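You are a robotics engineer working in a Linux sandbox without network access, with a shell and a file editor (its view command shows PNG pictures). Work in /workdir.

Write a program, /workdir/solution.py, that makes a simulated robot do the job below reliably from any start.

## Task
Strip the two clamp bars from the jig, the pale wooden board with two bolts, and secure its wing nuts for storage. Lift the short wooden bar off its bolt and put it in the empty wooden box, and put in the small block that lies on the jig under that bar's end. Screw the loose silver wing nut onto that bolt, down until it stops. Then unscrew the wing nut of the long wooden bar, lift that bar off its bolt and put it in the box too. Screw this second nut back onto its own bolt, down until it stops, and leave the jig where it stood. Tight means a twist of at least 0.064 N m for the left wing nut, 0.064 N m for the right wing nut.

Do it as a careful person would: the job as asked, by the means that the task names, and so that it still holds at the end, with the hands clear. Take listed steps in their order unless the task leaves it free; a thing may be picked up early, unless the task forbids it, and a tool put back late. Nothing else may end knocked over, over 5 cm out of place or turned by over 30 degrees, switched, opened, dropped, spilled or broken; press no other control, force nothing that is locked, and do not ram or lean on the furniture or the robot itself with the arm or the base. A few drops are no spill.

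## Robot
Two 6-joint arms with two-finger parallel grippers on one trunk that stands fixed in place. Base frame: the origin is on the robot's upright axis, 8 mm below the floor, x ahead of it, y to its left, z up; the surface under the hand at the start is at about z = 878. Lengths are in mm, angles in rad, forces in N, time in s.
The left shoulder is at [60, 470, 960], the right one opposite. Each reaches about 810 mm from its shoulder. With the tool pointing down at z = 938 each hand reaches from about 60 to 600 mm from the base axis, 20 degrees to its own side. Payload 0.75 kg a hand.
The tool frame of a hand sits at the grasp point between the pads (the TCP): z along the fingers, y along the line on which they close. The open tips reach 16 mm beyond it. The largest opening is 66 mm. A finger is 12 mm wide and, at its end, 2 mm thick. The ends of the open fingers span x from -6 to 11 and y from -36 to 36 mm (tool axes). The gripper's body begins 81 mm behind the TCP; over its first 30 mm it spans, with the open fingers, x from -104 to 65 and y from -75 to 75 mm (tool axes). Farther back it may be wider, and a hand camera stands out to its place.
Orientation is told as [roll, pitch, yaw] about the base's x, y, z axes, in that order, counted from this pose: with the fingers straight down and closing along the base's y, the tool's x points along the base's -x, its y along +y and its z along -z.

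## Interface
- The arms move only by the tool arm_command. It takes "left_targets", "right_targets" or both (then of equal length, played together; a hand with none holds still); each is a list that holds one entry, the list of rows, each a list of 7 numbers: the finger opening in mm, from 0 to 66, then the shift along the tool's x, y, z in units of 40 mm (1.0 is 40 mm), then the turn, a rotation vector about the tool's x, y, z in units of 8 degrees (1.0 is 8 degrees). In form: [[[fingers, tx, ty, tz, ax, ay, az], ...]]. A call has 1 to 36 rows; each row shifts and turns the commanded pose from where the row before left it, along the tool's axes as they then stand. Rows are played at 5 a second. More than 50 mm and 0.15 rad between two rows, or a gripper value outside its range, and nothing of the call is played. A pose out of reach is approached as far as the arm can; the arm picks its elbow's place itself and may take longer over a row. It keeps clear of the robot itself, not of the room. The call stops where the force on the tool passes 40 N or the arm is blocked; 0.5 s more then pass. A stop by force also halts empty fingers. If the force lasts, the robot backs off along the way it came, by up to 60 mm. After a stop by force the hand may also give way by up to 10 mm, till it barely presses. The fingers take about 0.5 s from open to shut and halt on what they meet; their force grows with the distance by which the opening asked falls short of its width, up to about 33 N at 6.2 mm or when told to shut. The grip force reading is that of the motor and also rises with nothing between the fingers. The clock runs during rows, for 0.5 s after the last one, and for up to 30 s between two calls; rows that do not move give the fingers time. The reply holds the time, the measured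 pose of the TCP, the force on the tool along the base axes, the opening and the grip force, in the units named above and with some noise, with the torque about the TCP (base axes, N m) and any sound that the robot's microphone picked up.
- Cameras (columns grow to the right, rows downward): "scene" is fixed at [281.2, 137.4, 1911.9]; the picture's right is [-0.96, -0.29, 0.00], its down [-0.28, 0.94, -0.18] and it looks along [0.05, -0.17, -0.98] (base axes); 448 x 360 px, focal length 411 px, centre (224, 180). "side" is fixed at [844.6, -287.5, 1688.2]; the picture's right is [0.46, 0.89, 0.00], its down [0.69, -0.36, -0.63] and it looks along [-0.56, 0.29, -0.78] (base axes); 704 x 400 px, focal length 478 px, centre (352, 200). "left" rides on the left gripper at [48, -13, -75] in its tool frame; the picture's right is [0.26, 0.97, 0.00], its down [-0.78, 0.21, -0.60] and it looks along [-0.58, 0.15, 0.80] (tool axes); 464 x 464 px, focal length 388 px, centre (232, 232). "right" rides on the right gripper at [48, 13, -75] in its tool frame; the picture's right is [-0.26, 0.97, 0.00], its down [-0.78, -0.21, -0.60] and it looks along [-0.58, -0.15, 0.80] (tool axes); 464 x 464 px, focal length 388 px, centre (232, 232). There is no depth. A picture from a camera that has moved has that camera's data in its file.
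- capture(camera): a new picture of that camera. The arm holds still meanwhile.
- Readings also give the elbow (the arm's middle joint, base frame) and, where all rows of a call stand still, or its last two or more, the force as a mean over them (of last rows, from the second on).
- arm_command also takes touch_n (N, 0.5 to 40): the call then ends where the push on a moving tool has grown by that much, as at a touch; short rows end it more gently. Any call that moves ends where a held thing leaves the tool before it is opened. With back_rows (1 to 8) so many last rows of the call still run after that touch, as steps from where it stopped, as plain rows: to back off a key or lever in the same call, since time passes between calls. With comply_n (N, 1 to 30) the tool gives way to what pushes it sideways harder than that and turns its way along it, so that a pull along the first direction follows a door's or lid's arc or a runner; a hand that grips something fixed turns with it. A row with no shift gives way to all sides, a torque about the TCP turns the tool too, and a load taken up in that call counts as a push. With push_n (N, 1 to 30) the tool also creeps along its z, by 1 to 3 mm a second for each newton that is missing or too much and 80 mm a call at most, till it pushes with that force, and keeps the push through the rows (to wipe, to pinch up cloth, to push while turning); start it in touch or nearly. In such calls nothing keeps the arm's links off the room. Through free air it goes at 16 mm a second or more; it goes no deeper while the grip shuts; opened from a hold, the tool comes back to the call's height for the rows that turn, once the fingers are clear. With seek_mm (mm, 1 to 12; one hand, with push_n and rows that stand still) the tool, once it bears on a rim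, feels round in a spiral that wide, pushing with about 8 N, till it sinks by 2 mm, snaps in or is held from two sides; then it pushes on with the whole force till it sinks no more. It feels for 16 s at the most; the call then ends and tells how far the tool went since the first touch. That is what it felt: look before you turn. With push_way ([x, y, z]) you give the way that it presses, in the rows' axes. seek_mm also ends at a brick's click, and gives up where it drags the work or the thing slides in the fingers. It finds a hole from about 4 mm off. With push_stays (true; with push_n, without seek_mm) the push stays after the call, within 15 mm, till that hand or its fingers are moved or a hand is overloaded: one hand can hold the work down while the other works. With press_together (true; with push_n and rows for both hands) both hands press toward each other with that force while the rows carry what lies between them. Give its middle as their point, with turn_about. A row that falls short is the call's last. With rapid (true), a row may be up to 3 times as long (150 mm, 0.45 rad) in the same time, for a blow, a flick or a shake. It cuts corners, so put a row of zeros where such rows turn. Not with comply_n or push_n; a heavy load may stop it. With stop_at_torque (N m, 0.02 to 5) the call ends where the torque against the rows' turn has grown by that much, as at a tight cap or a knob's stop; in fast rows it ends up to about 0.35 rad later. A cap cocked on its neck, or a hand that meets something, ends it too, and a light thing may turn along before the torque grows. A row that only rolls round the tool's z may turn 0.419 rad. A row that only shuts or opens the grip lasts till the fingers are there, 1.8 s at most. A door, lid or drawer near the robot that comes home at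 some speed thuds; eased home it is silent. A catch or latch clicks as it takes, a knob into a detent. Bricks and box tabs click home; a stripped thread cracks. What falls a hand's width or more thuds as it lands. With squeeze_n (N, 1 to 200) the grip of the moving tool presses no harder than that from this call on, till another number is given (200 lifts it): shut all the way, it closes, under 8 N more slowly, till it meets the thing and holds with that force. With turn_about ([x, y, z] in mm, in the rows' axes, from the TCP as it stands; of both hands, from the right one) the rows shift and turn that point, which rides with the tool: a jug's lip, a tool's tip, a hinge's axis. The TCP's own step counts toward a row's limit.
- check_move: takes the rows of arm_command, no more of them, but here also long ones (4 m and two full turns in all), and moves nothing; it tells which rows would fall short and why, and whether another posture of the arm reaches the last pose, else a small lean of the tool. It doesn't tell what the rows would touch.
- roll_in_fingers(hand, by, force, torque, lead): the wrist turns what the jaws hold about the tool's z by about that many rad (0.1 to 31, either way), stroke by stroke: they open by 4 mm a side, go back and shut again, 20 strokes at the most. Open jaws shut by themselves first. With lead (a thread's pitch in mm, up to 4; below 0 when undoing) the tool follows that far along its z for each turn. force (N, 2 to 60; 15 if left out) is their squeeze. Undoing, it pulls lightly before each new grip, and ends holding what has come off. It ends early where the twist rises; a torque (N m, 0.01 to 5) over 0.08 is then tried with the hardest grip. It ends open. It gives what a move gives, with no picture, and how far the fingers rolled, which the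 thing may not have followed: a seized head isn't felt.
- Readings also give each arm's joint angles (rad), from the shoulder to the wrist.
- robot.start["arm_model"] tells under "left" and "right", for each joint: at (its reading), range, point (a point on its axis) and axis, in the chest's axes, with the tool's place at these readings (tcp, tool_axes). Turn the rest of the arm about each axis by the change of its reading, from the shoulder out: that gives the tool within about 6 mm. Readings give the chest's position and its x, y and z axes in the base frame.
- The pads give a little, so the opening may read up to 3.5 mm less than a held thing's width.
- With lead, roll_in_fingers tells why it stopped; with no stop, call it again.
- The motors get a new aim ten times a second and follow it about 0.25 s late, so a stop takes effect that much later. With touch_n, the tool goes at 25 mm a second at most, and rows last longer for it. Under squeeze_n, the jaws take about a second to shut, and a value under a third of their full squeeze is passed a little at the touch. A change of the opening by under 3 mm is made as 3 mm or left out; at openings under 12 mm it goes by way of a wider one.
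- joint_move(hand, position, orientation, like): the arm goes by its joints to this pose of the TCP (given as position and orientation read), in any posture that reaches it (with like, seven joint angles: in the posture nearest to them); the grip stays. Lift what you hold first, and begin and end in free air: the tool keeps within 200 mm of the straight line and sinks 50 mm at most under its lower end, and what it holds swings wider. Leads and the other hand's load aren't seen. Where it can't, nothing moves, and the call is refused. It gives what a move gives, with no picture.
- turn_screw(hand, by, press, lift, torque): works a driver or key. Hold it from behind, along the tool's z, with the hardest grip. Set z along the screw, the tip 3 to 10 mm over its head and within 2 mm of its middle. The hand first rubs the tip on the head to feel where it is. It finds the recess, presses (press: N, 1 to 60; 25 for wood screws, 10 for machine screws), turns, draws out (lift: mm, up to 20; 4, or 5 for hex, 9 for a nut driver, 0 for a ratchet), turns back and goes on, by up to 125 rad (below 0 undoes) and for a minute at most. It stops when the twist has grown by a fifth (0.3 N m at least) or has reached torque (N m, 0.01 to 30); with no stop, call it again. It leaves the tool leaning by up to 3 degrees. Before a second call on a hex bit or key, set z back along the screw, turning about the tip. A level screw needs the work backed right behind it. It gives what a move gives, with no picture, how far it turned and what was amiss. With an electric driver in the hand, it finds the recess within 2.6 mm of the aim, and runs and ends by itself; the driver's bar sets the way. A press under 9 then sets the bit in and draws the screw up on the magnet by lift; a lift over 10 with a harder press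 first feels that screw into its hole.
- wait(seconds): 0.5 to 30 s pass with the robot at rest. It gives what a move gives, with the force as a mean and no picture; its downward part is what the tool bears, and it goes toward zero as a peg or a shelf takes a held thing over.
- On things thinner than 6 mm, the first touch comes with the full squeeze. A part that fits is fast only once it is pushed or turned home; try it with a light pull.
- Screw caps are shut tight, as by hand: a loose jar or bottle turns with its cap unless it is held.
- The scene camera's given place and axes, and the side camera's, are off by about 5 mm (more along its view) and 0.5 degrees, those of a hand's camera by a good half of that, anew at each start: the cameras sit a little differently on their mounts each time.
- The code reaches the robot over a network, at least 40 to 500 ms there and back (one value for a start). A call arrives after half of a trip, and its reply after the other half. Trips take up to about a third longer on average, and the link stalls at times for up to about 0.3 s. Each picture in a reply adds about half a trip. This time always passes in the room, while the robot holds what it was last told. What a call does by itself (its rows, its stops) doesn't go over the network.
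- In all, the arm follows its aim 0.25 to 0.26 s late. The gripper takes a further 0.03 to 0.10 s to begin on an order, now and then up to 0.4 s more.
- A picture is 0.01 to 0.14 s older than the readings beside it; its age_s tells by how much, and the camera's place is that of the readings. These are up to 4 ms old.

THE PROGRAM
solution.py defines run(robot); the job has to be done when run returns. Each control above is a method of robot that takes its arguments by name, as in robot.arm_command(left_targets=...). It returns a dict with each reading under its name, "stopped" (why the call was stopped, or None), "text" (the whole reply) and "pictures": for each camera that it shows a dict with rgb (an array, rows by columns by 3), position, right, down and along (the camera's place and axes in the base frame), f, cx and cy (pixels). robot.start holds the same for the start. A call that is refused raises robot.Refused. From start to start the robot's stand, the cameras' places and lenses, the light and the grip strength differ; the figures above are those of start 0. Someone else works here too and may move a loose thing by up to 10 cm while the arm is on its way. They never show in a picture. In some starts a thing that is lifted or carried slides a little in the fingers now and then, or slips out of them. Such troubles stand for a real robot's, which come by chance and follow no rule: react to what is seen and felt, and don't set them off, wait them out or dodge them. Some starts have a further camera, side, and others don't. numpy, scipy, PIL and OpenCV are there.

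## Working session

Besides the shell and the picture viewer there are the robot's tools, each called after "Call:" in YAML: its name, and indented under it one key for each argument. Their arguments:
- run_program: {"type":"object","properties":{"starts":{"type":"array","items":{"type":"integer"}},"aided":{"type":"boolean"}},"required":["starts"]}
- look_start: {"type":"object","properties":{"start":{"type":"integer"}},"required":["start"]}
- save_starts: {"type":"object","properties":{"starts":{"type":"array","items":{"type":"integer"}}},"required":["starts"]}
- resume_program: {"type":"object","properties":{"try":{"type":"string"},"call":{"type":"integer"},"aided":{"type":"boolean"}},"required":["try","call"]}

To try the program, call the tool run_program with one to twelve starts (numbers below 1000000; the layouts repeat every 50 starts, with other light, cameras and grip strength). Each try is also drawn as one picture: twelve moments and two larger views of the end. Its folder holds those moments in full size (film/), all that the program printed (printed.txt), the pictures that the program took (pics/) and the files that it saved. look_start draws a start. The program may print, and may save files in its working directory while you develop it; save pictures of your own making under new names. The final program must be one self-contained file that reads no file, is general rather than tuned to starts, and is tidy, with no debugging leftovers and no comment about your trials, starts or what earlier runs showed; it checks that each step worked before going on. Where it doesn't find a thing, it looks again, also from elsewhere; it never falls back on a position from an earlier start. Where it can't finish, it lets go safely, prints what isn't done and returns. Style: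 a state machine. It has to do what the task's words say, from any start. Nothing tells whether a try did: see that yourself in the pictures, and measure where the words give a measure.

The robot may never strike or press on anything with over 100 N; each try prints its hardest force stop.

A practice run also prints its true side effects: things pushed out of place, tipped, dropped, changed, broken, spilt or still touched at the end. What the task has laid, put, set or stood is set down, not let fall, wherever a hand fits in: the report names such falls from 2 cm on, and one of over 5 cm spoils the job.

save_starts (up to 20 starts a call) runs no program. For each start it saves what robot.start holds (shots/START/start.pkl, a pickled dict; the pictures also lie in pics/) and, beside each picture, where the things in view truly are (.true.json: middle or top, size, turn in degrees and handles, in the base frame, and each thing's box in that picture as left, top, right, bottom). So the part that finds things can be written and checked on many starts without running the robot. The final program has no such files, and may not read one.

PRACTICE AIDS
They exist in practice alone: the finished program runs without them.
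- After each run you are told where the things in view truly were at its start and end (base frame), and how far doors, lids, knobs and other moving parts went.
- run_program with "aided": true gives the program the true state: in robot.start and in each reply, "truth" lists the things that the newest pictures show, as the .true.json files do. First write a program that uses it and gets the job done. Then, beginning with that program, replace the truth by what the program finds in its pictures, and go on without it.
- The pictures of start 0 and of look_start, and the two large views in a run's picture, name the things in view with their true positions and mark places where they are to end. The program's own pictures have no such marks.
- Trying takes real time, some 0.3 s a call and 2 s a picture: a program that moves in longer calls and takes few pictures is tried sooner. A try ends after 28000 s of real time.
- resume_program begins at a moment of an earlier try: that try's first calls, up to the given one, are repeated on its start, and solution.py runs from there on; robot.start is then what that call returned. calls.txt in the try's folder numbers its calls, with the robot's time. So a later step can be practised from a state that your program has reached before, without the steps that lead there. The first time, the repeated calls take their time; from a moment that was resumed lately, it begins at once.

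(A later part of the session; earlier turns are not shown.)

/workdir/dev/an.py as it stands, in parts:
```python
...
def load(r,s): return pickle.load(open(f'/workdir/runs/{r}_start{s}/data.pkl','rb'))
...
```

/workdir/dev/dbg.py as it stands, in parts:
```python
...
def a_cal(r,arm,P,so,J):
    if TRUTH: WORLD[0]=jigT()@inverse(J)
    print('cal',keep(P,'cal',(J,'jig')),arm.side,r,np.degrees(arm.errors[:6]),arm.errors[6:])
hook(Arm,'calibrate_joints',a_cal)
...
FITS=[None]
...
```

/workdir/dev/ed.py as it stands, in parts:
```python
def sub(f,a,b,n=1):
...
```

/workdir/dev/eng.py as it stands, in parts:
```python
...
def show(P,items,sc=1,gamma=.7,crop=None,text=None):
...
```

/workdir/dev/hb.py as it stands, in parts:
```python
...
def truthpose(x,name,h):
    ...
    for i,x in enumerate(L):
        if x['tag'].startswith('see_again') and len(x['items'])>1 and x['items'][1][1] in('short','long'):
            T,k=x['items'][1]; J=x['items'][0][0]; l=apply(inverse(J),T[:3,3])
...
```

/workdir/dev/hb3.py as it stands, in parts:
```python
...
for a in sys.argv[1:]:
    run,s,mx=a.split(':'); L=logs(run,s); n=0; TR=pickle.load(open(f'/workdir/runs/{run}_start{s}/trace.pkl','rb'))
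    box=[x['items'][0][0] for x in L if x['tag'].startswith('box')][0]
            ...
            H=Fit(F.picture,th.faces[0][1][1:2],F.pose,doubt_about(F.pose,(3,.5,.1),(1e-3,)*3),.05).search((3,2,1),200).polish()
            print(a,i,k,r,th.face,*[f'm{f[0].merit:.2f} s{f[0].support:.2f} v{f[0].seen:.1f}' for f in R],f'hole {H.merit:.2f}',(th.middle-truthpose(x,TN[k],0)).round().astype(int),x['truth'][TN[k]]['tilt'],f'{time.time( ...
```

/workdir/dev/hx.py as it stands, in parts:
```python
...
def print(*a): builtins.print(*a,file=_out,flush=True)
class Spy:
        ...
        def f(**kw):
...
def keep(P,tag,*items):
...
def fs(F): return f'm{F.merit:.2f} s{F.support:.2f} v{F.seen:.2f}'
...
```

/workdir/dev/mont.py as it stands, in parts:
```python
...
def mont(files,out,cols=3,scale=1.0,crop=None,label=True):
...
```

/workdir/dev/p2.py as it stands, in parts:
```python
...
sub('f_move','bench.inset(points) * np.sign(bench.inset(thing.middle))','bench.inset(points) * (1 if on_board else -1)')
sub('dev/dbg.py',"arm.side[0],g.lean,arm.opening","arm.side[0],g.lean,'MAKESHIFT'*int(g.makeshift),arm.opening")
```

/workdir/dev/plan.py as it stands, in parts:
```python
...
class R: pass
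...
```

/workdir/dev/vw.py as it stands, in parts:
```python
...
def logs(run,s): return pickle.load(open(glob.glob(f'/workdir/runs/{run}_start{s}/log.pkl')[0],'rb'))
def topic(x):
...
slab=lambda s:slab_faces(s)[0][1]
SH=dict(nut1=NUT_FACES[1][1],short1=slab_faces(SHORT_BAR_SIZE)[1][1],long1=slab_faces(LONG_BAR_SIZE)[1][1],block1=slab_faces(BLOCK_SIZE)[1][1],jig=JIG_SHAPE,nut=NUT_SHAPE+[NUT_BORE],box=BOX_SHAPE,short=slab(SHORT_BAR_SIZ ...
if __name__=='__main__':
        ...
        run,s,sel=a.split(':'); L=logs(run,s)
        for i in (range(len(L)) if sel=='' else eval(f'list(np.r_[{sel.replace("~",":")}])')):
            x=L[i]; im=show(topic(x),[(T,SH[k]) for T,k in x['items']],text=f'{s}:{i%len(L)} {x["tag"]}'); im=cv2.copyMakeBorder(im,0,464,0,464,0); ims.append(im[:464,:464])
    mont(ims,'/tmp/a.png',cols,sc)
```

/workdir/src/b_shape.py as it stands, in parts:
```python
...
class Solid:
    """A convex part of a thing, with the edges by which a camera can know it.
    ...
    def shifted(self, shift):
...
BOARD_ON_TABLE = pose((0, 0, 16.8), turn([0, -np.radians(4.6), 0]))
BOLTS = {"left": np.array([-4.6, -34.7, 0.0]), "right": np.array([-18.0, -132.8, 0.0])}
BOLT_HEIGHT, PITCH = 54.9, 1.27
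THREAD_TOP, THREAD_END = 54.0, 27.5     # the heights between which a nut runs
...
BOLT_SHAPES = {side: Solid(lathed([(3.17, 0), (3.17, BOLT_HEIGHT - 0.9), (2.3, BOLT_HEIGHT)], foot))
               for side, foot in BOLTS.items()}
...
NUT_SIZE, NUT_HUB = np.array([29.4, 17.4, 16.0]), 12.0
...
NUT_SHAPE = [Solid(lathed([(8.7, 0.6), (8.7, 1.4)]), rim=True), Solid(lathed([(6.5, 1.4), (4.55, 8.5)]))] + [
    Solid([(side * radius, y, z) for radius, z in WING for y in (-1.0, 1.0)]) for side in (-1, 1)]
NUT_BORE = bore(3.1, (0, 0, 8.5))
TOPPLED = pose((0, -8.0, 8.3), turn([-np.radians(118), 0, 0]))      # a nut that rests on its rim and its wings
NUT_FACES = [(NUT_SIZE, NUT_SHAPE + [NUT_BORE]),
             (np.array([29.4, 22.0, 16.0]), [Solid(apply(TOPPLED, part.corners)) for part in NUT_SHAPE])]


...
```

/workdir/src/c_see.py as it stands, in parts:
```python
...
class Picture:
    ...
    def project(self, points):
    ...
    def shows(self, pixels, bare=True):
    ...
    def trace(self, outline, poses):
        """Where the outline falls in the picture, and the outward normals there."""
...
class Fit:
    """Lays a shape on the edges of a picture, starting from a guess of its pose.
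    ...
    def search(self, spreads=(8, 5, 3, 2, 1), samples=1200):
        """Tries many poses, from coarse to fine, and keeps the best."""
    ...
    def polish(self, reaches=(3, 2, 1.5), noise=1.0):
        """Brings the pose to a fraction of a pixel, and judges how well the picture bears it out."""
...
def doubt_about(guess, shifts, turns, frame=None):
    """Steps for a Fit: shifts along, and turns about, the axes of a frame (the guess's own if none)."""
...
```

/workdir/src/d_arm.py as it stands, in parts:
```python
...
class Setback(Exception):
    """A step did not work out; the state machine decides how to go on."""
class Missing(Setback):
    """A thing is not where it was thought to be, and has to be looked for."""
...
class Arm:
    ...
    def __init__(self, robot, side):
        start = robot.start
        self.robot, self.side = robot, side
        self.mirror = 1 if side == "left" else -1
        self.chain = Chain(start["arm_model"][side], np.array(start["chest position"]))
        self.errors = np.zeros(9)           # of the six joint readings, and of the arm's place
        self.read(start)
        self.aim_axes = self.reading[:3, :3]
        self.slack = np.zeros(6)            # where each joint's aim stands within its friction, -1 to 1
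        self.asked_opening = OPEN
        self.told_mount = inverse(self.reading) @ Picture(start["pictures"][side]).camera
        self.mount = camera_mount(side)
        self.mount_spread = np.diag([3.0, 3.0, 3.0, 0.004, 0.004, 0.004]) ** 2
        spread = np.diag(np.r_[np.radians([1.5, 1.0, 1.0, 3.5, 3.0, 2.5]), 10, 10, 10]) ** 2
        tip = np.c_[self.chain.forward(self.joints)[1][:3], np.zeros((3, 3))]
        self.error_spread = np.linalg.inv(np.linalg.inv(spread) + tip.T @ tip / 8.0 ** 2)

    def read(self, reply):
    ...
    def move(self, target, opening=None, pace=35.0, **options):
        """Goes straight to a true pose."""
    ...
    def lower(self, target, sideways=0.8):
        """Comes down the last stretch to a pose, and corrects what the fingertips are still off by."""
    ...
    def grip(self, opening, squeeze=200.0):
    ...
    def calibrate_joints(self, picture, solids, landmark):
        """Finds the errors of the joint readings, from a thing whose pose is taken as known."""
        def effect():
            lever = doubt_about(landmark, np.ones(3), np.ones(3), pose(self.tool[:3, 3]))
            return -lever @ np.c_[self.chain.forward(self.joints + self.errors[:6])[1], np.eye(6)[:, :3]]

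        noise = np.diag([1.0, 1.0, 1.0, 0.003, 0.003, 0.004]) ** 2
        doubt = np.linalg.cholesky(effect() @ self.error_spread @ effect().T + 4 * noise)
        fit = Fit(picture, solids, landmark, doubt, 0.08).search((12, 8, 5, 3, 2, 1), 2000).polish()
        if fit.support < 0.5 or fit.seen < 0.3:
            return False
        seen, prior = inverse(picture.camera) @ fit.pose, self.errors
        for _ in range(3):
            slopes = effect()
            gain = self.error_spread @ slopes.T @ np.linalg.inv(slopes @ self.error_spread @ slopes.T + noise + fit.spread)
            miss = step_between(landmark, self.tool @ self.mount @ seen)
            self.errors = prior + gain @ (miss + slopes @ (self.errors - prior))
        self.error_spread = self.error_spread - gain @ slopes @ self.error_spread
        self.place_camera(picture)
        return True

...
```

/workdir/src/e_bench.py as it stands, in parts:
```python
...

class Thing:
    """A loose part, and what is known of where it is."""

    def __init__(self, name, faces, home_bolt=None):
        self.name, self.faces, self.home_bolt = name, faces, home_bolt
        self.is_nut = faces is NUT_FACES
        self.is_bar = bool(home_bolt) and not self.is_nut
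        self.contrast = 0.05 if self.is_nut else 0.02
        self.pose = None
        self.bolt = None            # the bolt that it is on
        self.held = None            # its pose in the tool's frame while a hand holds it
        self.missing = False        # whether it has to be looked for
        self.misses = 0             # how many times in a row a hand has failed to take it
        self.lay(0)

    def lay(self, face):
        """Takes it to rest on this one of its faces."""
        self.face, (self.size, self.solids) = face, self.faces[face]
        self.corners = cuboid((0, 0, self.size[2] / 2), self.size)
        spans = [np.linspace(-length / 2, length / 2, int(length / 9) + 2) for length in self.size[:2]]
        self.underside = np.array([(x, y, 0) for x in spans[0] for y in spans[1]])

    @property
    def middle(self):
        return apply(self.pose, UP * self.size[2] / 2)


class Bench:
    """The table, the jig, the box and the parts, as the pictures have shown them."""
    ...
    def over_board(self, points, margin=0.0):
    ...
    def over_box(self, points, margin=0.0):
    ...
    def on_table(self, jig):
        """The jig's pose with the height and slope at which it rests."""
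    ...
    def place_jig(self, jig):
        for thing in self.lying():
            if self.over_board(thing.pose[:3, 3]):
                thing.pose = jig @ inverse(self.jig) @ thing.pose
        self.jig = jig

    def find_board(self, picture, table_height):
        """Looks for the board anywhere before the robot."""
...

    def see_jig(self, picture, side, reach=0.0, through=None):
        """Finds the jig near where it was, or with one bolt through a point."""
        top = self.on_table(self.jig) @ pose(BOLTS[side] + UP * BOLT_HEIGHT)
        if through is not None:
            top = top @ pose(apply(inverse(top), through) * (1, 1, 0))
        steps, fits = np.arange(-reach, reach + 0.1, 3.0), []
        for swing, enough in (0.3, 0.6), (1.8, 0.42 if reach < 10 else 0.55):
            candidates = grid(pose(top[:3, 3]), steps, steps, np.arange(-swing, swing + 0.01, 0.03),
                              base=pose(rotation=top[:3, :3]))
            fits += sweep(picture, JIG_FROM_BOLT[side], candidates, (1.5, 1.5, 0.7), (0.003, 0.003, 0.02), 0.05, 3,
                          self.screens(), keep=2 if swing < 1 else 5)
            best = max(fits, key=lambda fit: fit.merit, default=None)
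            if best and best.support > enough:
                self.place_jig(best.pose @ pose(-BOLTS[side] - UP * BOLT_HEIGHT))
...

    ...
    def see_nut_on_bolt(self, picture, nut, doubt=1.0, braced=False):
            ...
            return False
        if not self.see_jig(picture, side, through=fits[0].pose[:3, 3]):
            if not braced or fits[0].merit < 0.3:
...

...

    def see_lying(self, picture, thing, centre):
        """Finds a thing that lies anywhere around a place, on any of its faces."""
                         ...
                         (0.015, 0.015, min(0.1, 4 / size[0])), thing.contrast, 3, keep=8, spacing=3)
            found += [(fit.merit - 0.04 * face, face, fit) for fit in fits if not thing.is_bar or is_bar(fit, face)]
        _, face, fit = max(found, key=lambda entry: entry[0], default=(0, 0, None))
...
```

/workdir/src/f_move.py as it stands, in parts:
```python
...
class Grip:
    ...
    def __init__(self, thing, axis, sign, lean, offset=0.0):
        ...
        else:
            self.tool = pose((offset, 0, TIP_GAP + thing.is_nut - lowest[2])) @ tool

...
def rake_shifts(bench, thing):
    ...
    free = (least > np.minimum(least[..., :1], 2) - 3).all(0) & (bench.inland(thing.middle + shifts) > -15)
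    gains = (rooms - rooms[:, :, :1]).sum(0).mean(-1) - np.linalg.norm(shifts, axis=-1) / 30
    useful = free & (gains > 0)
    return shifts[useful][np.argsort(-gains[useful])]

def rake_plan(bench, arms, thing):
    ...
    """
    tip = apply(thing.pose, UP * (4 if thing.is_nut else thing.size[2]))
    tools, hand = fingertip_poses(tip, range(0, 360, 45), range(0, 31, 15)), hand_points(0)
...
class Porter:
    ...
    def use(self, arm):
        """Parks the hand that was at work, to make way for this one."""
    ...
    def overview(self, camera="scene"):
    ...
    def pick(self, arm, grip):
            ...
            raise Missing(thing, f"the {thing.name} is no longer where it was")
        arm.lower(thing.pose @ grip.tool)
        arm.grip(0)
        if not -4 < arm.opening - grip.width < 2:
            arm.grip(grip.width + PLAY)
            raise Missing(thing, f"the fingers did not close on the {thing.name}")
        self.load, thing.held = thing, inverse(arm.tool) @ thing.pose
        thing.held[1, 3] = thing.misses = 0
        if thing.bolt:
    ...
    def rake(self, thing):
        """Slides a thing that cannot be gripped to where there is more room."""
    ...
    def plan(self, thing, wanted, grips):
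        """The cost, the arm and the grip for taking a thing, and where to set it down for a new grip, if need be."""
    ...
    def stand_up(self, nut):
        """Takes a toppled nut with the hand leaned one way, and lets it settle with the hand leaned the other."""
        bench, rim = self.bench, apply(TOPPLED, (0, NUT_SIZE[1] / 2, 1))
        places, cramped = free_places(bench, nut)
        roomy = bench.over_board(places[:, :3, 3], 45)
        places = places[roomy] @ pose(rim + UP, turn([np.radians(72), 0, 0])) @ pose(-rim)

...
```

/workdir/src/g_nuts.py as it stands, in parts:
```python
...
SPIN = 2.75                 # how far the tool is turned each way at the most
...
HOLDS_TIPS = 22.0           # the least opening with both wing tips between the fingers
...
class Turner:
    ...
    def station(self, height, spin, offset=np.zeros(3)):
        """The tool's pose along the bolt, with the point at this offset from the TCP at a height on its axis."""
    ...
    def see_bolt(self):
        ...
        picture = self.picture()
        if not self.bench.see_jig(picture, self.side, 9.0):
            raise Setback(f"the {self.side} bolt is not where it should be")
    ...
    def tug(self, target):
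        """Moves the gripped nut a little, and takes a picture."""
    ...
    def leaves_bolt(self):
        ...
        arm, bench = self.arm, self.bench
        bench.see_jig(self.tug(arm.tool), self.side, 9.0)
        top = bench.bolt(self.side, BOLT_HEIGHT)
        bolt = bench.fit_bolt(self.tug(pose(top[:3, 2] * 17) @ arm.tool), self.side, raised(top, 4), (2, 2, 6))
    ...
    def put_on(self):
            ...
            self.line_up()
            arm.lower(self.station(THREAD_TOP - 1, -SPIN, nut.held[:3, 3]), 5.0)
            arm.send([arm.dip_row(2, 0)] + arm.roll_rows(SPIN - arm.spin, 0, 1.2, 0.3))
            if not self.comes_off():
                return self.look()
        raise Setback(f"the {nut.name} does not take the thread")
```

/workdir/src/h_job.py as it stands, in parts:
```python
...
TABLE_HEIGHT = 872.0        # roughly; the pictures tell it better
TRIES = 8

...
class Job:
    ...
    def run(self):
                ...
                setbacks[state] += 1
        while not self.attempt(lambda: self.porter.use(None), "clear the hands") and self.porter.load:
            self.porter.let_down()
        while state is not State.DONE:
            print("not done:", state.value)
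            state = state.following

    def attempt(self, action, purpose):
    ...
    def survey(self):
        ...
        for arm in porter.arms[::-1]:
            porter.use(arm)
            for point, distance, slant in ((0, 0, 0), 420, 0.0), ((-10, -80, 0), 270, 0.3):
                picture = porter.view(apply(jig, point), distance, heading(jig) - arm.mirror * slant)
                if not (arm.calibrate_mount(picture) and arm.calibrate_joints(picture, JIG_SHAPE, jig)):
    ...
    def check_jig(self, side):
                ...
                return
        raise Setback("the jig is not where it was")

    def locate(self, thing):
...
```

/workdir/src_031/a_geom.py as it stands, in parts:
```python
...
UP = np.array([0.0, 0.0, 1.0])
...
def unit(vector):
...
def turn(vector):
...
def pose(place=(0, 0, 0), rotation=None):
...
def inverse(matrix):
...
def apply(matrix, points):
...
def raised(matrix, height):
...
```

```bash
cd /workdir; cp -r src src_035; cd dev; cat ed.py; cat > p5.py <<'E'
from ed import *
sub('b_shape','''NUT_FACES = [(NUT_SIZE, NUT_SHAPE + [NUT_BORE]),
             (np.array([29.4, 22.0, 16.0]), [Solid(apply(TOPPLED, part.corners)) for part in NUT_SHAPE])]
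''','''PERCHED = pose((-8.3, 0, 7.3), turn([0, np.radians(61), 0]))        # one that rests on its rim and one wing
NUT_FACES = [(NUT_SIZE, NUT_SHAPE + [NUT_BORE])] + [
    (np.array(size), [Solid(apply(lie, part.corners)) for part in NUT_SHAPE])
    for size, lie in (((29.4, 22.0, 16.0), TOPPLED), ((24.0, 17.4, 27.0), PERCHED))]
''')
sub('d_arm','''        self.errors = np.zeros(9)           # of the six joint readings, and of the arm's place
        self.read(start)
''','''        self.read(start)
        self.forget_errors()
''')
sub('d_arm','''        spread = np.diag(np.r_[np.radians([1.5, 1.0, 1.0, 3.5, 3.0, 2.5]), 10, 10, 10]) ** 2
''','''
    def forget_errors(self):
        """Takes the errors of the six joint readings, and of the arm's place, as unknown."""
        self.errors = np.zeros(9)
        spread = np.diag(np.r_[np.radians([1.5, 1.0, 1.0, 3.5, 3.0, 2.5]), 10, 10, 10]) ** 2
''')
sub('d_arm','''        fit = Fit(picture, solids, landmark, doubt, 0.08).search((12, 8, 5, 3, 2, 1), 2000).polish()
''','''        best = Fit(picture, solids, landmark, doubt, 0.08)
        for share in 1.0, 1.0, 0.5, 0.25:
            fit = Fit(picture, solids, best.pose, share * doubt, 0.08).search((12, 8, 5, 3, 2, 1), 2000)
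            best = max(best, fit.polish((5, 3, 2, 1.5)), key=lambda fit: fit.merit)
        fit = Fit(picture, solids, best.pose, doubt, 0.08).polish()
''')
sub('h_job','''            porter.use(arm)
            for point, distance, slant''','''            porter.use(arm)
            arm.forget_errors()
            for point, distance, slant''')
sub('h_job','''                return
        raise Setback("the jig is not where it was")''','''                return
        porter.use(None)
        jig = bench.find_board(porter.overview(), bench.table[2, 3])
        if jig is not None:
            bench.place_jig(bench.on_table(jig))
        raise Setback("the jig is not where it was")''')
sub('h_job','TRIES = 8','TRIES = 10')
sub('e_bench','''class Thing:''','''def shows_bolt(fit, side):
    """Likewise the jig has to show its bolt, unless that is hidden."""
    bolt = Fit(fit.picture, [BOLT_SHAPES[side].shifted(-BOLTS[side] - UP * BOLT_HEIGHT)], fit.pose,
               doubt_about(fit.pose, np.ones(3), np.full(3, 1e-3)), 0.05, fit.others).search((3, 2, 1), 200).polish()
    return bolt.support > 0.18 or bolt.seen * bolt.length < 8


class Thing:''')
sub('e_bench','''            if self.over_board(thing.pose[:3, 3]):''','''            if self.over_board(thing.pose[:3, 3]) and not self.over_box(thing.middle):''')
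sub('e_bench','''    def see_jig(self, picture, side, reach=0.0, through=None):
        """Finds the jig near where it was, or with one bolt through a point."""''','''    def see_jig(self, picture, side, reach=0.0, through=None, steady=False):
        """Finds the jig near where it was, or with one bolt through a point. Unless steady it may have swung round."""''')
sub('e_bench','''(0.3, 0.6), (1.8, 0.42 if reach < 10 else 0.55):''','''(0.3, 0.6), (0.45 if steady else 1.8, 0.42 if reach < 10 else 0.55):''')
sub('e_bench','''            best = max(fits, key=lambda fit: fit.merit, default=None)
            if best and best.support > enough:''','''            best = max((fit for fit in fits if shows_bolt(fit, side)), key=lambda fit: fit.merit, default=None)
            if best and best.support > enough:''')
sub('e_bench','''through=fits[0].pose[:3, 3]):''','''through=fits[0].pose[:3, 3], steady=braced):''')
sub('g_nuts','''        if not self.bench.see_jig(picture, self.side, 9.0):''','''        if not self.bench.see_jig(picture, self.side, 9.0, steady=True):''')
sub('g_nuts','''        bench.see_jig(self.tug(arm.tool), self.side, 9.0)
''','''        picture = self.tug(arm.tool)
        if not bench.see_jig(picture, self.side, 9.0, steady=bool(self.porter.helper)):
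            bench.see_jig(picture, self.side, 36.0, steady=True)
''')
sub('g_nuts','''            arm.lower(self.station(THREAD_TOP - 1, -SPIN, nut.held[:3, 3]), 5.0)
''','''            arm.lower(self.station(THREAD_TOP - 1, -SPIN, nut.held[:3, 3]), 5.0)
            if arm.opening < HOLDS_TIPS:
                raise Setback(f"the {nut.name} has twisted in the hand")
''')
sub('f_move','''TIP_GAP + thing.is_nut - lowest[2]''','''TIP_GAP + 2.5 * thing.is_nut - lowest[2]''')
sub('f_move','''        arm.lower(thing.pose @ grip.tool)
        arm.grip(0)
''','''        arm.lower(thing.pose @ grip.tool)
        sunk = (thing.pose @ grip.tool - arm.tool)[2, 3]
        if thing.is_nut and not thing.face and sunk > 4:
            arm.move(close, pace=8.0)
            arm.lower(raised(thing.pose @ grip.tool, sunk / 2))
        arm.grip(0)
''')
sub('f_move','''    gains = (rooms - rooms[:, :, :1]).sum(0).mean(-1) - np.linalg.norm(shifts, axis=-1) / 30
    useful = free & (gains > 0)
''','''    lengths = np.linalg.norm(shifts, axis=-1)
    gains = (rooms - rooms[:, :, :1]).sum(0).mean(-1) - lengths / 30
    useful = free & (lengths > 18 if thing.is_nut else gains > 0)
''')
sub('f_move','''        """Takes a toppled nut with the hand leaned one way, and lets it settle with the hand leaned the other."""
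''','''        """Takes a toppled nut with the hand leaned one way, and lets it settle with the hand leaned the other."""
        if nut.face > 1:
            self.rake(nut)
            raise Missing(nut, f"the {nut.name} had to be tipped off its wing first")
''')
sub('f_move','''UP * (4 if thing.is_nut else thing.size[2]))''','''UP * (thing.size[2] - 12 * thing.is_nut))''')
E
python p5.py; sed -i 's/SH=dict(nut1=/SH=dict(nut11=NUT_FACES[2][1],nut1=/' vw.py
cat > hn.py <<'E'
from hb import *
import plan
_sw=sweep; R=[]
def sw(*a,**k): r=_sw(*a,**k); R.append(r); return r
plan.sweep=sw
ims=[]
for a in sys.argv[1:]:
    run,s,sel=a.split(':'); L=logs(run,s); TR=pickle.load(open(f'/workdir/runs/{run}_start{s}/trace.pkl','rb'))
    box=[x['items'][0][0] for x in L if x['tag'].startswith('box')][0]
    for i in eval(f'list(np.r_[{sel.replace("~",":")}])'):
        x=L[i]
        if not x['tag'].startswith(('see_lying','see_again')): continue
        b=Bench(); b.home=b.jig=x['items'][0][0]; b.table=L[0]['items'][0][0]@inverse(BOARD_ON_TABLE); b.box=box
        e=[e for e in TR if e['n']<=int(x['tag'].split(' c')[1])][-1]
        for t in b.things: t.pose=e['things'][t.name]
        th=b.nuts['right']; P=topic(x); R.clear(); t0=time.time(); tp=truthpose(x,th.name,0); px=P.project(tp)
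        d=P.camera[:3,:3]@unit(np.array([0,-.28,1.])); c=P.camera[:3,3]+d*(b.jig[2,3]-P.camera[2,3])/d[2]
        r=b.see_lying(P,th,c)
        print(s,i,x['tag'][4],'vis' if P.shows(px) else '-',r,th.face,*[f'm{f[0].merit:.2f} s{f[0].support:.2f}' for f in R],(th.middle-tp).round().astype(int) if r else '',x['truth'][th.name]['tilt'])
        if r: ims.append(show(P,[(th.pose,th.solids)],text=f'{s}:{i}'))
mont(ims[:6],'/tmp/a.png',3,1)
E
python hn.py 035:319:54,58~68,74,75 035:313:27~31
```

```text
def sub(f,a,b,n=1):
    f=f'/workdir/src/{f}.py' if '/' not in f else '/workdir/'+f
    s=open(f).read(); assert s.count(a)>=1,(f,a); assert n==0 or s.count(a)==1,(f,a,'many'); open(f,'w').write(s.replace(a,b))
def cut(f,a,z,b):
    f=f'/workdir/src/{f}.py' if '/' not in f else '/workdir/'+f
    s=open(f).read(); i=s.index(a); j=len(s) if z is None else s.index(z,i+1); open(f,'w').write(s[:i]+b+s[j:])
319 54 a vis True 1 m0.28 s0.43 m0.36 s0.50 m0.34 s0.51 [ 3 -2 -2] 65
319 58 l vis True 2 m0.25 s0.30 m0.26 s0.34 m0.41 s0.66 [-3  0  3] 65
319 59 l - False 0 m0.20 s0.21 m0.21 s0.29 m0.22 s0.28  65
319 60 l - False 1 m0.19 s0.25 m0.26 s0.36 m0.29 s0.64  65
319 61 l - False 0 m0.11 s0.31 m0.12 s0.35 m0.19 s0.45  65
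319 62 l - False 1 m0.06 s0.10 m0.11 s0.17 m0.15 s0.26  65
319 63 l - False 1 m0.16 s0.26 m0.27 s0.38 m0.28 s0.27  65
319 64 l - False 1 m0.16 s0.21 m0.25 s0.30 m0.26 s0.22  65
319 65 l - False 2 m0.21 s0.30 m0.28 s0.33 m0.33 s0.41  65
319 66 l - False 2 m0.12 s0.14 m0.17 s0.25 m0.22 s0.17  65
319 67 l - False 1 m0.23 s0.40 m0.35 s0.43 m0.35 s0.45  65
319 74 l vis True 1 m0.31 s0.44 m0.36 s0.53 m0.39 s0.64 [-3  7 -2] 65
319 75 a vis True 2 m0.27 s0.41 m0.25 s0.36 m0.43 s0.54 [-1  0  3] 65
313 27 l - False 1 m0.16 s0.49 m0.22 s0.32 m0.24 s0.55  0
313 28 a - False 1 m0.11 s0.21 m0.21 s0.24 m0.20 s0.21  0
313 29 l vis True 0 m0.24 s0.60 m0.22 s0.33 m0.25 s0.36 [ 1  0 -1] 0
313 30 a vis True 0 m0.40 s0.63 m0.31 s0.40 m0.33 s0.42 [1 1 0] 0
```

```bash
cd /workdir/dev; cat > p6.py <<'E'
from ed import *
sub('e_bench','fit.merit - 0.04 * face, face, fit) for fit in fits if','fit.merit - 0.04 * bool(face), face, fit) for fit in fits if')
sub('f_move','TIP_GAP + 2.5 * thing.is_nut - lowest[2]','TIP_GAP + 2.5 * (thing.is_nut and not by_hub) - lowest[2]')
sub('dev/dbg.py',"print('cal',keep(P,'cal',(J,'jig')),arm.side,r,","print('cal',keep(P,'cal',(J,'jig')),arm.side,r,fs(FITS[0]),")
E
python p6.py; cat hx.py | sed -n 1,25p; cat hx.py | sed -n '34,$p'; cd ..; cat mkx.sh; ./mkx.sh dev/dbg.py; python -c "import solution"
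```

```text
# ---- dev helpers
import pickle, time, traceback, builtins
np.set_printoptions(suppress=True,linewidth=200,precision=1)
LOG=[]
TRUTH={}
_out=open('out.txt','w')
def print(*a): builtins.print(*a,file=_out,flush=True)
class Spy:
    def __init__(s,r): s.r=r; s.start=r.start; s.Refused=r.Refused; s.n=0; s.t=0; s.note(r.start); s.first=dict(TRUTH); globals()['SPY']=s
    def note(s,rep):
        s.t=rep.get('t',s.t)
        for t in rep.get('truth',[]):
            if 'centre' in t and (t['name']!='heel block' or 'heel block' not in TRUTH and t['size'][0]==36 or 'heel block' in TRUTH and np.linalg.norm(np.subtract(t['centre'],TRUTH['heel block']['centre']))<280): TRUTH[t['name']]=t
    def __getattr__(s,k):
        def f(**kw):
            rep=getattr(s.r,k)(**kw); s.n+=1; s.note(rep)
            ex=[l for l in rep['text'].split('\n') if not l.startswith(('left_','right_','chest','t:','left joints','right joints','stops so far'))] if k!='capture' else []
            if ex and 'torque grew' not in ex[0]: print('  !',s.n,s.t,ex)
            return rep
        return f
def tr(*names): return ' | '.join(f"{n[:7]} {TRUTH[n]['centre']} y{TRUTH[n]['yaw']:.0f} t{TRUTH[n]['tilt']}" for n in names if n in TRUTH)
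def jigd():
    if not TRUTH: return ''
    Q,Q0=TRUTH['small parts jig'],SPY.first['small parts jig']; d=np.subtract(Q['centre'],Q0['centre']); return f"jig {d[0]:.0f},{d[1]:.0f},{d[2]:.0f} y{Q['yaw']-Q0['yaw']:.0f} t{Q['tilt']}"
_sweep=sweep
def sweep(*a,**k):
    r=_sweep(*a,**k); SW.append(fs(r[0]) if r else '-'); return r
def sw():
    r=' ; '.join(SW); SW.clear(); return r
def run(robot):
    try: main(Spy(robot))
    except Exception: print(traceback.format_exc()[-700:])
    dump()
#!/bin/bash
cd /workdir; cat src/[a-z]_*[a-z].py dev/hx.py "$@" > solution.py
```

Call:
run_program:
  starts: [313,319,322,325,328,329,332,334,336,337,338,339]
  aided: true

```text
start 313: the program ran to its end; ended at 294 s after 172 calls; force stops 0; side effects: wing nut is still touched; picture: runs/036_start313/film.png
truly, at the start (base frame, mm): short hold-down bar middle [366.0, 29.0, 895.0], turned -34.0 degrees; kit box top [395.0, -169.0, 866.0], turned -93.0 degrees; heel block middle [379.0, 3.0, 884.0], turned -63.0 degrees; small parts jig middle [388.0, 162.0, 895.0], turned -93.0 degrees; long hold-down bar middle [379.0, 130.0, 883.0], turned -39.0 degrees; left wing nut middle [380.0, 128.0, 911.0], turned -93.0 degrees; right wing nut middle [270.0, -63.0, 869.0], turned -93.0 degrees; kit box middle [395.0, -169.0, 891.0], turned -93.0 degrees; pine offcut middle [536.0, -246.0, 868.0], turned -128.0 degrees; pine offcut middle [540.0, -291.0, 868.0], turned -12.0 degrees; pine offcut middle [529.0, -335.0, 868.0], turned -136.0 degrees
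truly, at the end (base frame, mm): short hold-down bar middle [403.0, -215.0, 872.0], turned -107.0 degrees; kit box top [396.0, -169.0, 866.0], turned -93.0 degrees; heel block middle [356.0, -96.0, 873.0], turned 178.0 degrees; small parts jig middle [387.0, 162.0, 895.0], turned -93.0 degrees; long hold-down bar middle [378.0, 130.0, 883.0], turned -39.0 degrees; right wing nut middle [361.0, 29.0, 956.0], turned 0.0 degrees; left wing nut middle [379.0, 128.0, 911.0], turned -93.0 degrees; kit box middle [396.0, -169.0, 891.0], turned -93.0 degrees; pine offcut middle [536.0, -246.0, 868.0], turned -128.0 degrees; pine offcut middle [529.0, -335.0, 868.0], turned -136.0 degrees; pine offcut middle [540.0, -291.0, 868.0], turned -12.0 degrees; table insert middle [703.0, -3.0, 856.0], turned -93.0 degrees; sanding block middle [529.0, -516.0, 876.0], turned -85.0 degrees

start 319: the program ran to its end; ended at 230 s after 128 calls; force stops 0; side effects: jig is still touched; wing nut is still touched; picture: runs/036_start319/film.png
truly, at the start (base frame, mm): short hold-down bar middle [376.0, -14.0, 912.0], turned -31.0 degrees; kit box top [416.0, -209.0, 883.0], turned -90.0 degrees; heel block middle [390.0, -39.0, 901.0], turned -59.0 degrees; small parts jig middle [391.0, 120.0, 913.0], turned -90.0 degrees; long hold-down bar middle [383.0, 88.0, 900.0], turned -36.0 degrees; left wing nut middle [385.0, 86.0, 929.0], turned -90.0 degrees; right wing nut middle [286.0, -110.0, 886.0], turned -90.0 degrees; kit box middle [416.0, -209.0, 908.0], turned -90.0 degrees; pine offcut middle [558.0, -276.0, 888.0], turned -125.0 degrees; pine offcut middle [568.0, -323.0, 885.0], turned -8.0 degrees
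truly, at the end (base frame, mm): short hold-down bar middle [423.0, -251.0, 889.0], turned -104.0 degrees; kit box top [416.0, -209.0, 883.0], turned -90.0 degrees; heel block middle [375.0, -138.0, 890.0], turned -179.0 degrees; small parts jig middle [392.0, 127.0, 913.0], turned -89.0 degrees; long hold-down bar middle [385.0, 95.0, 900.0], turned -36.0 degrees; right wing nut middle [370.0, -5.0, 968.0], turned 112.0 degrees; left wing nut middle [386.0, 92.0, 929.0], turned -89.0 degrees; kit box middle [416.0, -209.0, 908.0], turned -90.0 degrees; pine offcut middle [558.0, -276.0, 888.0], turned -125.0 degrees; table insert middle [715.0, -27.0, 873.0], turned -90.0 degrees; pine offcut middle [568.0, -323.0, 885.0], turned -8.0 degrees; pine offcut middle [559.0, -368.0, 885.0], turned -133.0 degrees

start 322: the program ran to its end; ended at 347 s after 176 calls; force stops 0; side effects: wing nut is still touched; picture: runs/036_start322/film.png
truly, at the start (base frame, mm): short hold-down bar middle [388.0, 37.0, 911.0], turned -27.0 degrees; kit box top [441.0, -155.0, 882.0], turned -86.0 degrees; heel block middle [404.0, 13.0, 900.0], turned -55.0 degrees; small parts jig middle [394.0, 172.0, 911.0], turned -86.0 degrees; long hold-down bar middle [388.0, 139.0, 898.0], turned -32.0 degrees; left wing nut middle [390.0, 137.0, 927.0], turned -86.0 degrees; right wing nut middle [304.0, -65.0, 885.0], turned -86.0 degrees; kit box middle [441.0, -155.0, 907.0], turned -86.0 degrees; pine offcut middle [588.0, -213.0, 886.0], turned -121.0 degrees; pine offcut middle [600.0, -259.0, 884.0], turned -4.0 degrees
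truly, at the end (base frame, mm): short hold-down bar middle [454.0, -196.0, 888.0], turned -101.0 degrees; kit box top [441.0, -155.0, 882.0], turned -86.0 degrees; heel block middle [396.0, -101.0, 889.0], turned -85.0 degrees; small parts jig middle [394.0, 172.0, 911.0], turned -86.0 degrees; long hold-down bar middle [388.0, 140.0, 898.0], turned -32.0 degrees; right wing nut middle [381.0, 37.0, 968.0], turned 3.0 degrees; left wing nut middle [390.0, 137.0, 927.0], turned -86.0 degrees; kit box middle [441.0, -155.0, 907.0], turned -86.0 degrees; pine offcut middle [588.0, -213.0, 886.0], turned -121.0 degrees; table insert middle [727.0, 47.0, 872.0], turned -86.0 degrees; pine offcut middle [600.0, -259.0, 884.0], turned -4.0 degrees; pine offcut middle [592.0, -302.0, 886.0], turned -129.0 degrees; sanding block middle [617.0, -483.0, 892.0], turned -78.0 degrees

start 325: the program ran to its end; ended at 277 s after 140 calls; force stops 0; side effects: jig is still touched; wing nut is still touched; picture: runs/036_start325/film.png
truly, at the start (base frame, mm): short hold-down bar middle [356.0, -11.0, 901.0], turned -33.0 degrees; kit box top [390.0, -208.0, 872.0], turned -92.0 degrees; heel block middle [370.0, -37.0, 891.0], turned -61.0 degrees; small parts jig middle [376.0, 122.0, 902.0], turned -92.0 degrees; long hold-down bar middle [367.0, 90.0, 889.0], turned -38.0 degrees; left wing nut middle [369.0, 88.0, 918.0], turned -92.0 degrees; right wing nut middle [263.0, -105.0, 875.0], turned -92.0 degrees; kit box middle [390.0, -208.0, 897.0], turned -92.0 degrees; pine offcut middle [529.0, -280.0, 877.0], turned -127.0 degrees; pine offcut middle [537.0, -327.0, 874.0], turned -10.0 degrees; pine offcut middle [531.0, -368.0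, 882.0], turned 135.0 degrees
truly, at the end (base frame, mm): short hold-down bar middle [392.0, -244.0, 878.0], turned -105.0 degrees; kit box top [391.0, -207.0, 872.0], turned -91.0 degrees; heel block middle [419.0, -272.0, 885.0], turned 179.0 degrees; small parts jig middle [376.0, 125.0, 902.0], turned -91.0 degrees; long hold-down bar middle [368.0, 93.0, 889.0], turned -38.0 degrees; right wing nut middle [348.0, -8.0, 956.0], turned 113.0 degrees; left wing nut middle [370.0, 90.0, 918.0], turned -91.0 degrees; kit box middle [391.0, -207.0, 897.0], turned -91.0 degrees; pine offcut middle [529.0, -280.0, 877.0], turned -127.0 degrees; table insert middle [695.0, -36.0, 862.0], turned -92.0 degrees; pine offcut middle [537.0, -327.0, 874.0], turned -10.0 degrees; pine offcut middle [531.0, -368.0, 882.0], turned 135.0 degrees

start 328: the program ran to its end; ended at 273 s after 170 calls; force stops 0; side effects: wing nut is still touched; picture: runs/036_start328/film.png
truly, at the start (base frame, mm): short hold-down bar middle [419.0, 83.0, 908.0], turned -28.0 degrees; kit box top [469.0, -110.0, 879.0], turned -87.0 degrees; heel block middle [435.0, 59.0, 897.0], turned -57.0 degrees; small parts jig middle [428.0, 218.0, 909.0], turned -87.0 degrees; long hold-down bar middle [422.0, 186.0, 896.0], turned -33.0 degrees; left wing nut middle [423.0, 183.0, 925.0], turned -87.0 degrees; right wing nut middle [333.0, -18.0, 882.0], turned -87.0 degrees; kit box middle [469.0, -110.0, 904.0], turned -87.0 degrees; pine offcut middle [616.0, -172.0, 881.0], turned -122.0 degrees; pine offcut middle [625.0, -217.0, 881.0], turned -6.0 degrees
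truly, at the end (base frame, mm): short hold-down bar middle [482.0, -155.0, 885.0], turned -102.0 degrees; kit box top [469.0, -110.0, 879.0], turned -87.0 degrees; heel block middle [497.0, -66.0, 886.0], turned -86.0 degrees; small parts jig middle [427.0, 219.0, 909.0], turned -87.0 degrees; long hold-down bar middle [421.0, 186.0, 896.0], turned -33.0 degrees; right wing nut middle [412.0, 84.0, 966.0], turned 9.0 degrees; left wing nut middle [423.0, 184.0, 925.0], turned -87.0 degrees; kit box middle [469.0, -110.0, 904.0], turned -87.0 degrees; pine offcut middle [616.0, -172.0, 881.0], turned -122.0 degrees; table insert middle [758.0, 86.0, 869.0], turned -87.0 degrees; pine offcut middle [625.0, -217.0, 881.0], turned -6.0 degrees; pine offcut middle [619.0, -262.0, 881.0], turned -130.0 degrees; sanding block middle [637.0, -441.0, 889.0], turned -79.0 degrees

start 329: the program ran to its end; ended at 263 s after 142 calls; force stops 0; side effects: wing nut is still touched; picture: runs/036_start329/film.png
truly, at the start (base frame, mm): short hold-down bar middle [369.0, 16.0, 895.0], turned -33.0 degrees; kit box top [403.0, -182.0, 866.0], turned -92.0 degrees; heel block middle [383.0, -10.0, 884.0], turned -61.0 degrees; small parts jig middle [389.0, 149.0, 895.0], turned -92.0 degrees; long hold-down bar middle [380.0, 117.0, 883.0], turned -38.0 degrees; left wing nut middle [382.0, 115.0, 911.0], turned -92.0 degrees; right wing nut middle [276.0, -78.0, 869.0], turned -92.0 degrees; kit box middle [403.0, -182.0, 891.0], turned -92.0 degrees; pine offcut middle [545.0, -255.0, 868.0], turned -127.0 degrees; pine offcut middle [550.0, -301.0, 868.0], turned -10.0 degrees; pine offcut middle [540.0, -345.0, 868.0], turned -135.0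 degrees
truly, at the end (base frame, mm): short hold-down bar middle [405.0, -222.0, 872.0], turned -105.0 degrees; kit box top [403.0, -181.0, 866.0], turned -92.0 degrees; heel block middle [361.0, -107.0, 873.0], turned 179.0 degrees; small parts jig middle [388.0, 147.0, 895.0], turned -91.0 degrees; long hold-down bar middle [380.0, 115.0, 883.0], turned -38.0 degrees; right wing nut middle [364.0, 15.0, 953.0], turned 3.0 degrees; left wing nut middle [382.0, 113.0, 911.0], turned -91.0 degrees; kit box middle [403.0, -181.0, 891.0], turned -92.0 degrees; pine offcut middle [545.0, -255.0, 868.0], turned -127.0 degrees; pine offcut middle [540.0, -345.0, 868.0], turned -135.0 degrees; table insert middle [708.0, -10.0, 856.0], turned -92.0 degrees; pine offcut middle [550.0, -301.0, 868.0], turned -10.0 degrees; sanding block middle [544.0, -525.0, 876.0], turned -84.0 degrees

start 332: the program ran to its end; ended at 274 s after 155 calls; force stops 0; side effects: wing nut is still touched; picture: runs/036_start332/film.png
truly, at the start (base frame, mm): short hold-down bar middle [369.0, 1.0, 897.0], turned -35.0 degrees; kit box top [395.0, -198.0, 867.0], turned -94.0 degrees; heel block middle [381.0, -26.0, 886.0], turned -63.0 degrees; small parts jig middle [393.0, 133.0, 897.0], turned -94.0 degrees; long hold-down bar middle [383.0, 102.0, 884.0], turned -40.0 degrees; left wing nut middle [385.0, 99.0, 913.0], turned -94.0 degrees; right wing nut middle [272.0, -90.0, 871.0], turned -94.0 degrees; kit box middle [395.0, -198.0, 892.0], turned -94.0 degrees; pine offcut middle [534.0, -276.0, 870.0], turned -129.0 degrees; pine offcut middle [537.0, -325.0, 872.0], turned -12.0 degrees; pine offcut middle [526.0, -366.0, 870.0], turned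 -137.0 degrees
truly, at the end (base frame, mm): short hold-down bar middle [395.0, -240.0, 874.0], turned -108.0 degrees; kit box top [394.0, -197.0, 867.0], turned -93.0 degrees; heel block middle [355.0, -124.0, 875.0], turned 177.0 degrees; small parts jig middle [393.0, 133.0, 897.0], turned -93.0 degrees; long hold-down bar middle [384.0, 101.0, 884.0], turned -39.0 degrees; right wing nut middle [364.0, 2.0, 954.0], turned 176.0 degrees; left wing nut middle [385.0, 99.0, 913.0], turned -93.0 degrees; kit box middle [394.0, -197.0, 892.0], turned -93.0 degrees; pine offcut middle [534.0, -276.0, 870.0], turned -129.0 degrees; pine offcut middle [526.0, -366.0, 870.0], turned -137.0 degrees; pine offcut middle [537.0, -325.0, 872.0], turned -12.0 degrees; table insert middle [706.0, -37.0, 857.0], turned -94.0 degrees; sanding block middle [523.0, -546.0, 877.0], turned -86.0 degrees

start 334: the program ran to its end; ended at 322 s after 170 calls; force stops 0; side effects: wing nut is still touched; picture: runs/036_start334/film.png
truly, at the start (base frame, mm): short hold-down bar middle [377.0, 41.0, 910.0], turned -28.0 degrees; kit box top [428.0, -152.0, 881.0], turned -86.0 degrees; heel block middle [392.0, 17.0, 900.0], turned -56.0 degrees; small parts jig middle [384.0, 176.0, 911.0], turned -86.0 degrees; long hold-down bar middle [378.0, 143.0, 898.0], turned -33.0 degrees; left wing nut middle [380.0, 141.0, 927.0], turned -86.0 degrees; right wing nut middle [292.0, -60.0, 884.0], turned -86.0 degrees; kit box middle [428.0, -152.0, 906.0], turned -86.0 degrees; pine offcut middle [576.0, -213.0, 884.0], turned -121.0 degrees; pine offcut middle [585.0, -261.0, 886.0], turned -5.0 degrees; pine offcut middle [579.0, -303.0, 884.0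], turned -130.0 degrees
truly, at the end (base frame, mm): short hold-down bar middle [442.0, -193.0, 887.0], turned -101.0 degrees; kit box top [428.0, -152.0, 881.0], turned -86.0 degrees; heel block middle [386.0, -97.0, 889.0], turned -85.0 degrees; small parts jig middle [385.0, 175.0, 911.0], turned -86.0 degrees; long hold-down bar middle [380.0, 142.0, 898.0], turned -32.0 degrees; right wing nut middle [370.0, 42.0, 966.0], turned 6.0 degrees; left wing nut middle [382.0, 140.0, 927.0], turned -86.0 degrees; kit box middle [428.0, -152.0, 906.0], turned -86.0 degrees; pine offcut middle [576.0, -213.0, 884.0], turned -121.0 degrees; table insert middle [716.0, 47.0, 871.0], turned -86.0 degrees; pine offcut middle [579.0, -303.0, 884.0], turned -130.0 degrees; pine offcut middle [585.0, -261.0, 886.0], turned -5.0 degrees; sanding block middle [599.0, -482.0, 891.0], turned -78.0 degrees

start 336: the program ran to its end; ended at 345 s after 165 calls; force stops 0; side effects: wing nut is still touched; picture: runs/036_start336/film.png
truly, at the start (base frame, mm): short hold-down bar middle [415.0, 19.0, 894.0], turned -36.0 degrees; kit box top [439.0, -180.0, 865.0], turned -94.0 degrees; heel block middle [427.0, -8.0, 883.0], turned -64.0 degrees; small parts jig middle [441.0, 151.0, 895.0], turned -94.0 degrees; long hold-down bar middle [431.0, 120.0, 882.0], turned -41.0 degrees; right wing nut middle [317.0, -70.0, 868.0], turned -94.0 degrees; left wing nut middle [432.0, 117.0, 911.0], turned -94.0 degrees; kit box middle [439.0, -180.0, 890.0], turned -94.0 degrees; pine offcut middle [577.0, -260.0, 867.0], turned -129.0 degrees; pine offcut middle [579.0, -309.0, 870.0], turned -13.0 degrees
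truly, at the end (base frame, mm): short hold-down bar middle [442.0, -218.0, 871.0], turned 72.0 degrees; kit box top [439.0, -180.0, 865.0], turned -94.0 degrees; heel block middle [402.0, -119.0, 872.0], turned -94.0 degrees; small parts jig middle [442.0, 153.0, 895.0], turned -94.0 degrees; long hold-down bar middle [432.0, 122.0, 882.0], turned -40.0 degrees; right wing nut middle [412.0, 23.0, 951.0], turned 7.0 degrees; left wing nut middle [433.0, 119.0, 911.0], turned -94.0 degrees; kit box middle [439.0, -180.0, 890.0], turned -94.0 degrees; pine offcut middle [577.0, -260.0, 867.0], turned -129.0 degrees; table insert middle [751.0, -23.0, 855.0], turned -94.0 degrees; pine offcut middle [568.0, -350.0, 867.0], turned -138.0 degrees; pine offcut middle [579.0, -309.0, 870.0], turned -13.0 degrees; sanding block middle [563.0, -530.0, 875.0], turned -86.0 degrees

start 337: the program ran to its end; ended at 243 s after 132 calls; force stops 0; side effects: jig is still touched; wing nut is still touched; picture: runs/036_start337/film.png
truly, at the start (base frame, mm): short hold-down bar middle [363.0, -8.0, 911.0], turned -33.0 degrees; kit box top [397.0, -205.0, 882.0], turned -91.0 degrees; heel block middle [376.0, -34.0, 901.0], turned -61.0 degrees; small parts jig middle [382.0, 126.0, 912.0], turned -91.0 degrees; long hold-down bar middle [373.0, 94.0, 899.0], turned -38.0 degrees; left wing nut middle [375.0, 91.0, 928.0], turned -91.0 degrees; right wing nut middle [269.0, -102.0, 885.0], turned -91.0 degrees; kit box middle [397.0, -205.0, 907.0], turned -91.0 degrees; pine offcut middle [539.0, -278.0, 885.0], turned -126.0 degrees; pine offcut middle [540.0, -323.0, 890.0], turned -100.0 degrees
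truly, at the end (base frame, mm): short hold-down bar middle [404.0, -251.0, 888.0], turned -107.0 degrees; kit box top [397.0, -207.0, 882.0], turned -91.0 degrees; heel block middle [359.0, -137.0, 890.0], turned 179.0 degrees; small parts jig middle [382.0, 126.0, 912.0], turned -91.0 degrees; long hold-down bar middle [373.0, 94.0, 899.0], turned -38.0 degrees; right wing nut middle [357.0, -6.0, 969.0], turned 109.0 degrees; left wing nut middle [375.0, 92.0, 928.0], turned -91.0 degrees; kit box middle [397.0, -207.0, 907.0], turned -91.0 degrees; pine offcut middle [539.0, -278.0, 885.0], turned -126.0 degrees; table insert middle [701.0, -32.0, 872.0], turned -91.0 degrees; pine offcut middle [540.0, -323.0, 890.0], turned -100.0 degrees

start 338: the program ran to its end; ended at 225 s after 115 calls; force stops 0; side effects: jig is still touched; wing nut is still touched; picture: runs/036_start338/film.png
truly, at the start (base frame, mm): short hold-down bar middle [377.0, -42.0, 913.0], turned -34.0 degrees; kit box top [406.0, -240.0, 884.0], turned -93.0 degrees; heel block middle [390.0, -69.0, 902.0], turned -63.0 degrees; small parts jig middle [399.0, 91.0, 913.0], turned -93.0 degrees; long hold-down bar middle [390.0, 59.0, 901.0], turned -39.0 degrees; left wing nut middle [392.0, 56.0, 929.0], turned -93.0 degrees; right wing nut middle [281.0, -134.0, 887.0], turned -93.0 degrees; kit box middle [406.0, -240.0, 909.0], turned -93.0 degrees; pine offcut middle [544.0, -315.0, 889.0], turned -128.0 degrees; pine offcut middle [551.0, -362.0, 886.0], turned -12.0 degrees; pine offcut middle [540.0, -407.0, 886.0], turned -136.0 degrees
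truly, at the end (base frame, mm): short hold-down bar middle [410.0, -278.0, 890.0], turned -107.0 degrees; kit box top [405.0, -237.0, 884.0], turned -93.0 degrees; heel block middle [375.0, -162.0, 891.0], turned 177.0 degrees; small parts jig middle [399.0, 92.0, 913.0], turned -92.0 degrees; long hold-down bar middle [390.0, 60.0, 901.0], turned -38.0 degrees; right wing nut middle [371.0, -39.0, 971.0], turned 112.0 degrees; left wing nut middle [392.0, 58.0, 929.0], turned -92.0 degrees; kit box middle [405.0, -237.0, 909.0], turned -93.0 degrees; pine offcut middle [544.0, -315.0, 889.0], turned -128.0 degrees; table insert middle [715.0, -75.0, 874.0], turned -93.0 degrees; pine offcut middle [551.0, -362.0, 886.0], turned -12.0 degrees; pine offcut middle [540.0, -407.0, 886.0], turned -136.0 degrees

start 339: the program ran to its end; ended at 245 s after 127 calls; force stops 0; side effects: jig is still touched; wing nut is still touched; picture: runs/036_start339/film.png
truly, at the start (base frame, mm): short hold-down bar middle [350.0, -7.0, 902.0], turned -33.0 degrees; kit box top [384.0, -204.0, 873.0], turned -91.0 degrees; heel block middle [364.0, -33.0, 891.0], turned -61.0 degrees; small parts jig middle [369.0, 126.0, 903.0], turned -91.0 degrees; long hold-down bar middle [361.0, 95.0, 890.0], turned -38.0 degrees; left wing nut middle [363.0, 92.0, 919.0], turned -91.0 degrees; right wing nut middle [257.0, -101.0, 876.0], turned -91.0 degrees; kit box middle [384.0, -204.0, 898.0], turned -91.0 degrees; pine offcut middle [529.0, -275.0, 879.0], turned 144.0 degrees; pine offcut middle [527.0, -322.0, 881.0], turned -100.0 degrees
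truly, at the end (base frame, mm): short hold-down bar middle [391.0, -239.0, 879.0], turned 75.0 degrees; kit box top [384.0, -203.0, 873.0], turned -92.0 degrees; heel block middle [345.0, -129.0, 880.0], turned 180.0 degrees; small parts jig middle [369.0, 127.0, 903.0], turned -92.0 degrees; long hold-down bar middle [360.0, 95.0, 890.0], turned -38.0 degrees; right wing nut middle [341.0, -6.0, 956.0], turned 117.0 degrees; left wing nut middle [362.0, 93.0, 919.0], turned -92.0 degrees; kit box middle [384.0, -203.0, 898.0], turned -92.0 degrees; pine offcut middle [529.0, -275.0, 879.0], turned 144.0 degrees; table insert middle [689.0, -32.0, 863.0], turned -91.0 degrees; pine offcut middle [527.0, -322.0, 881.0], turned -100.0 degrees
```

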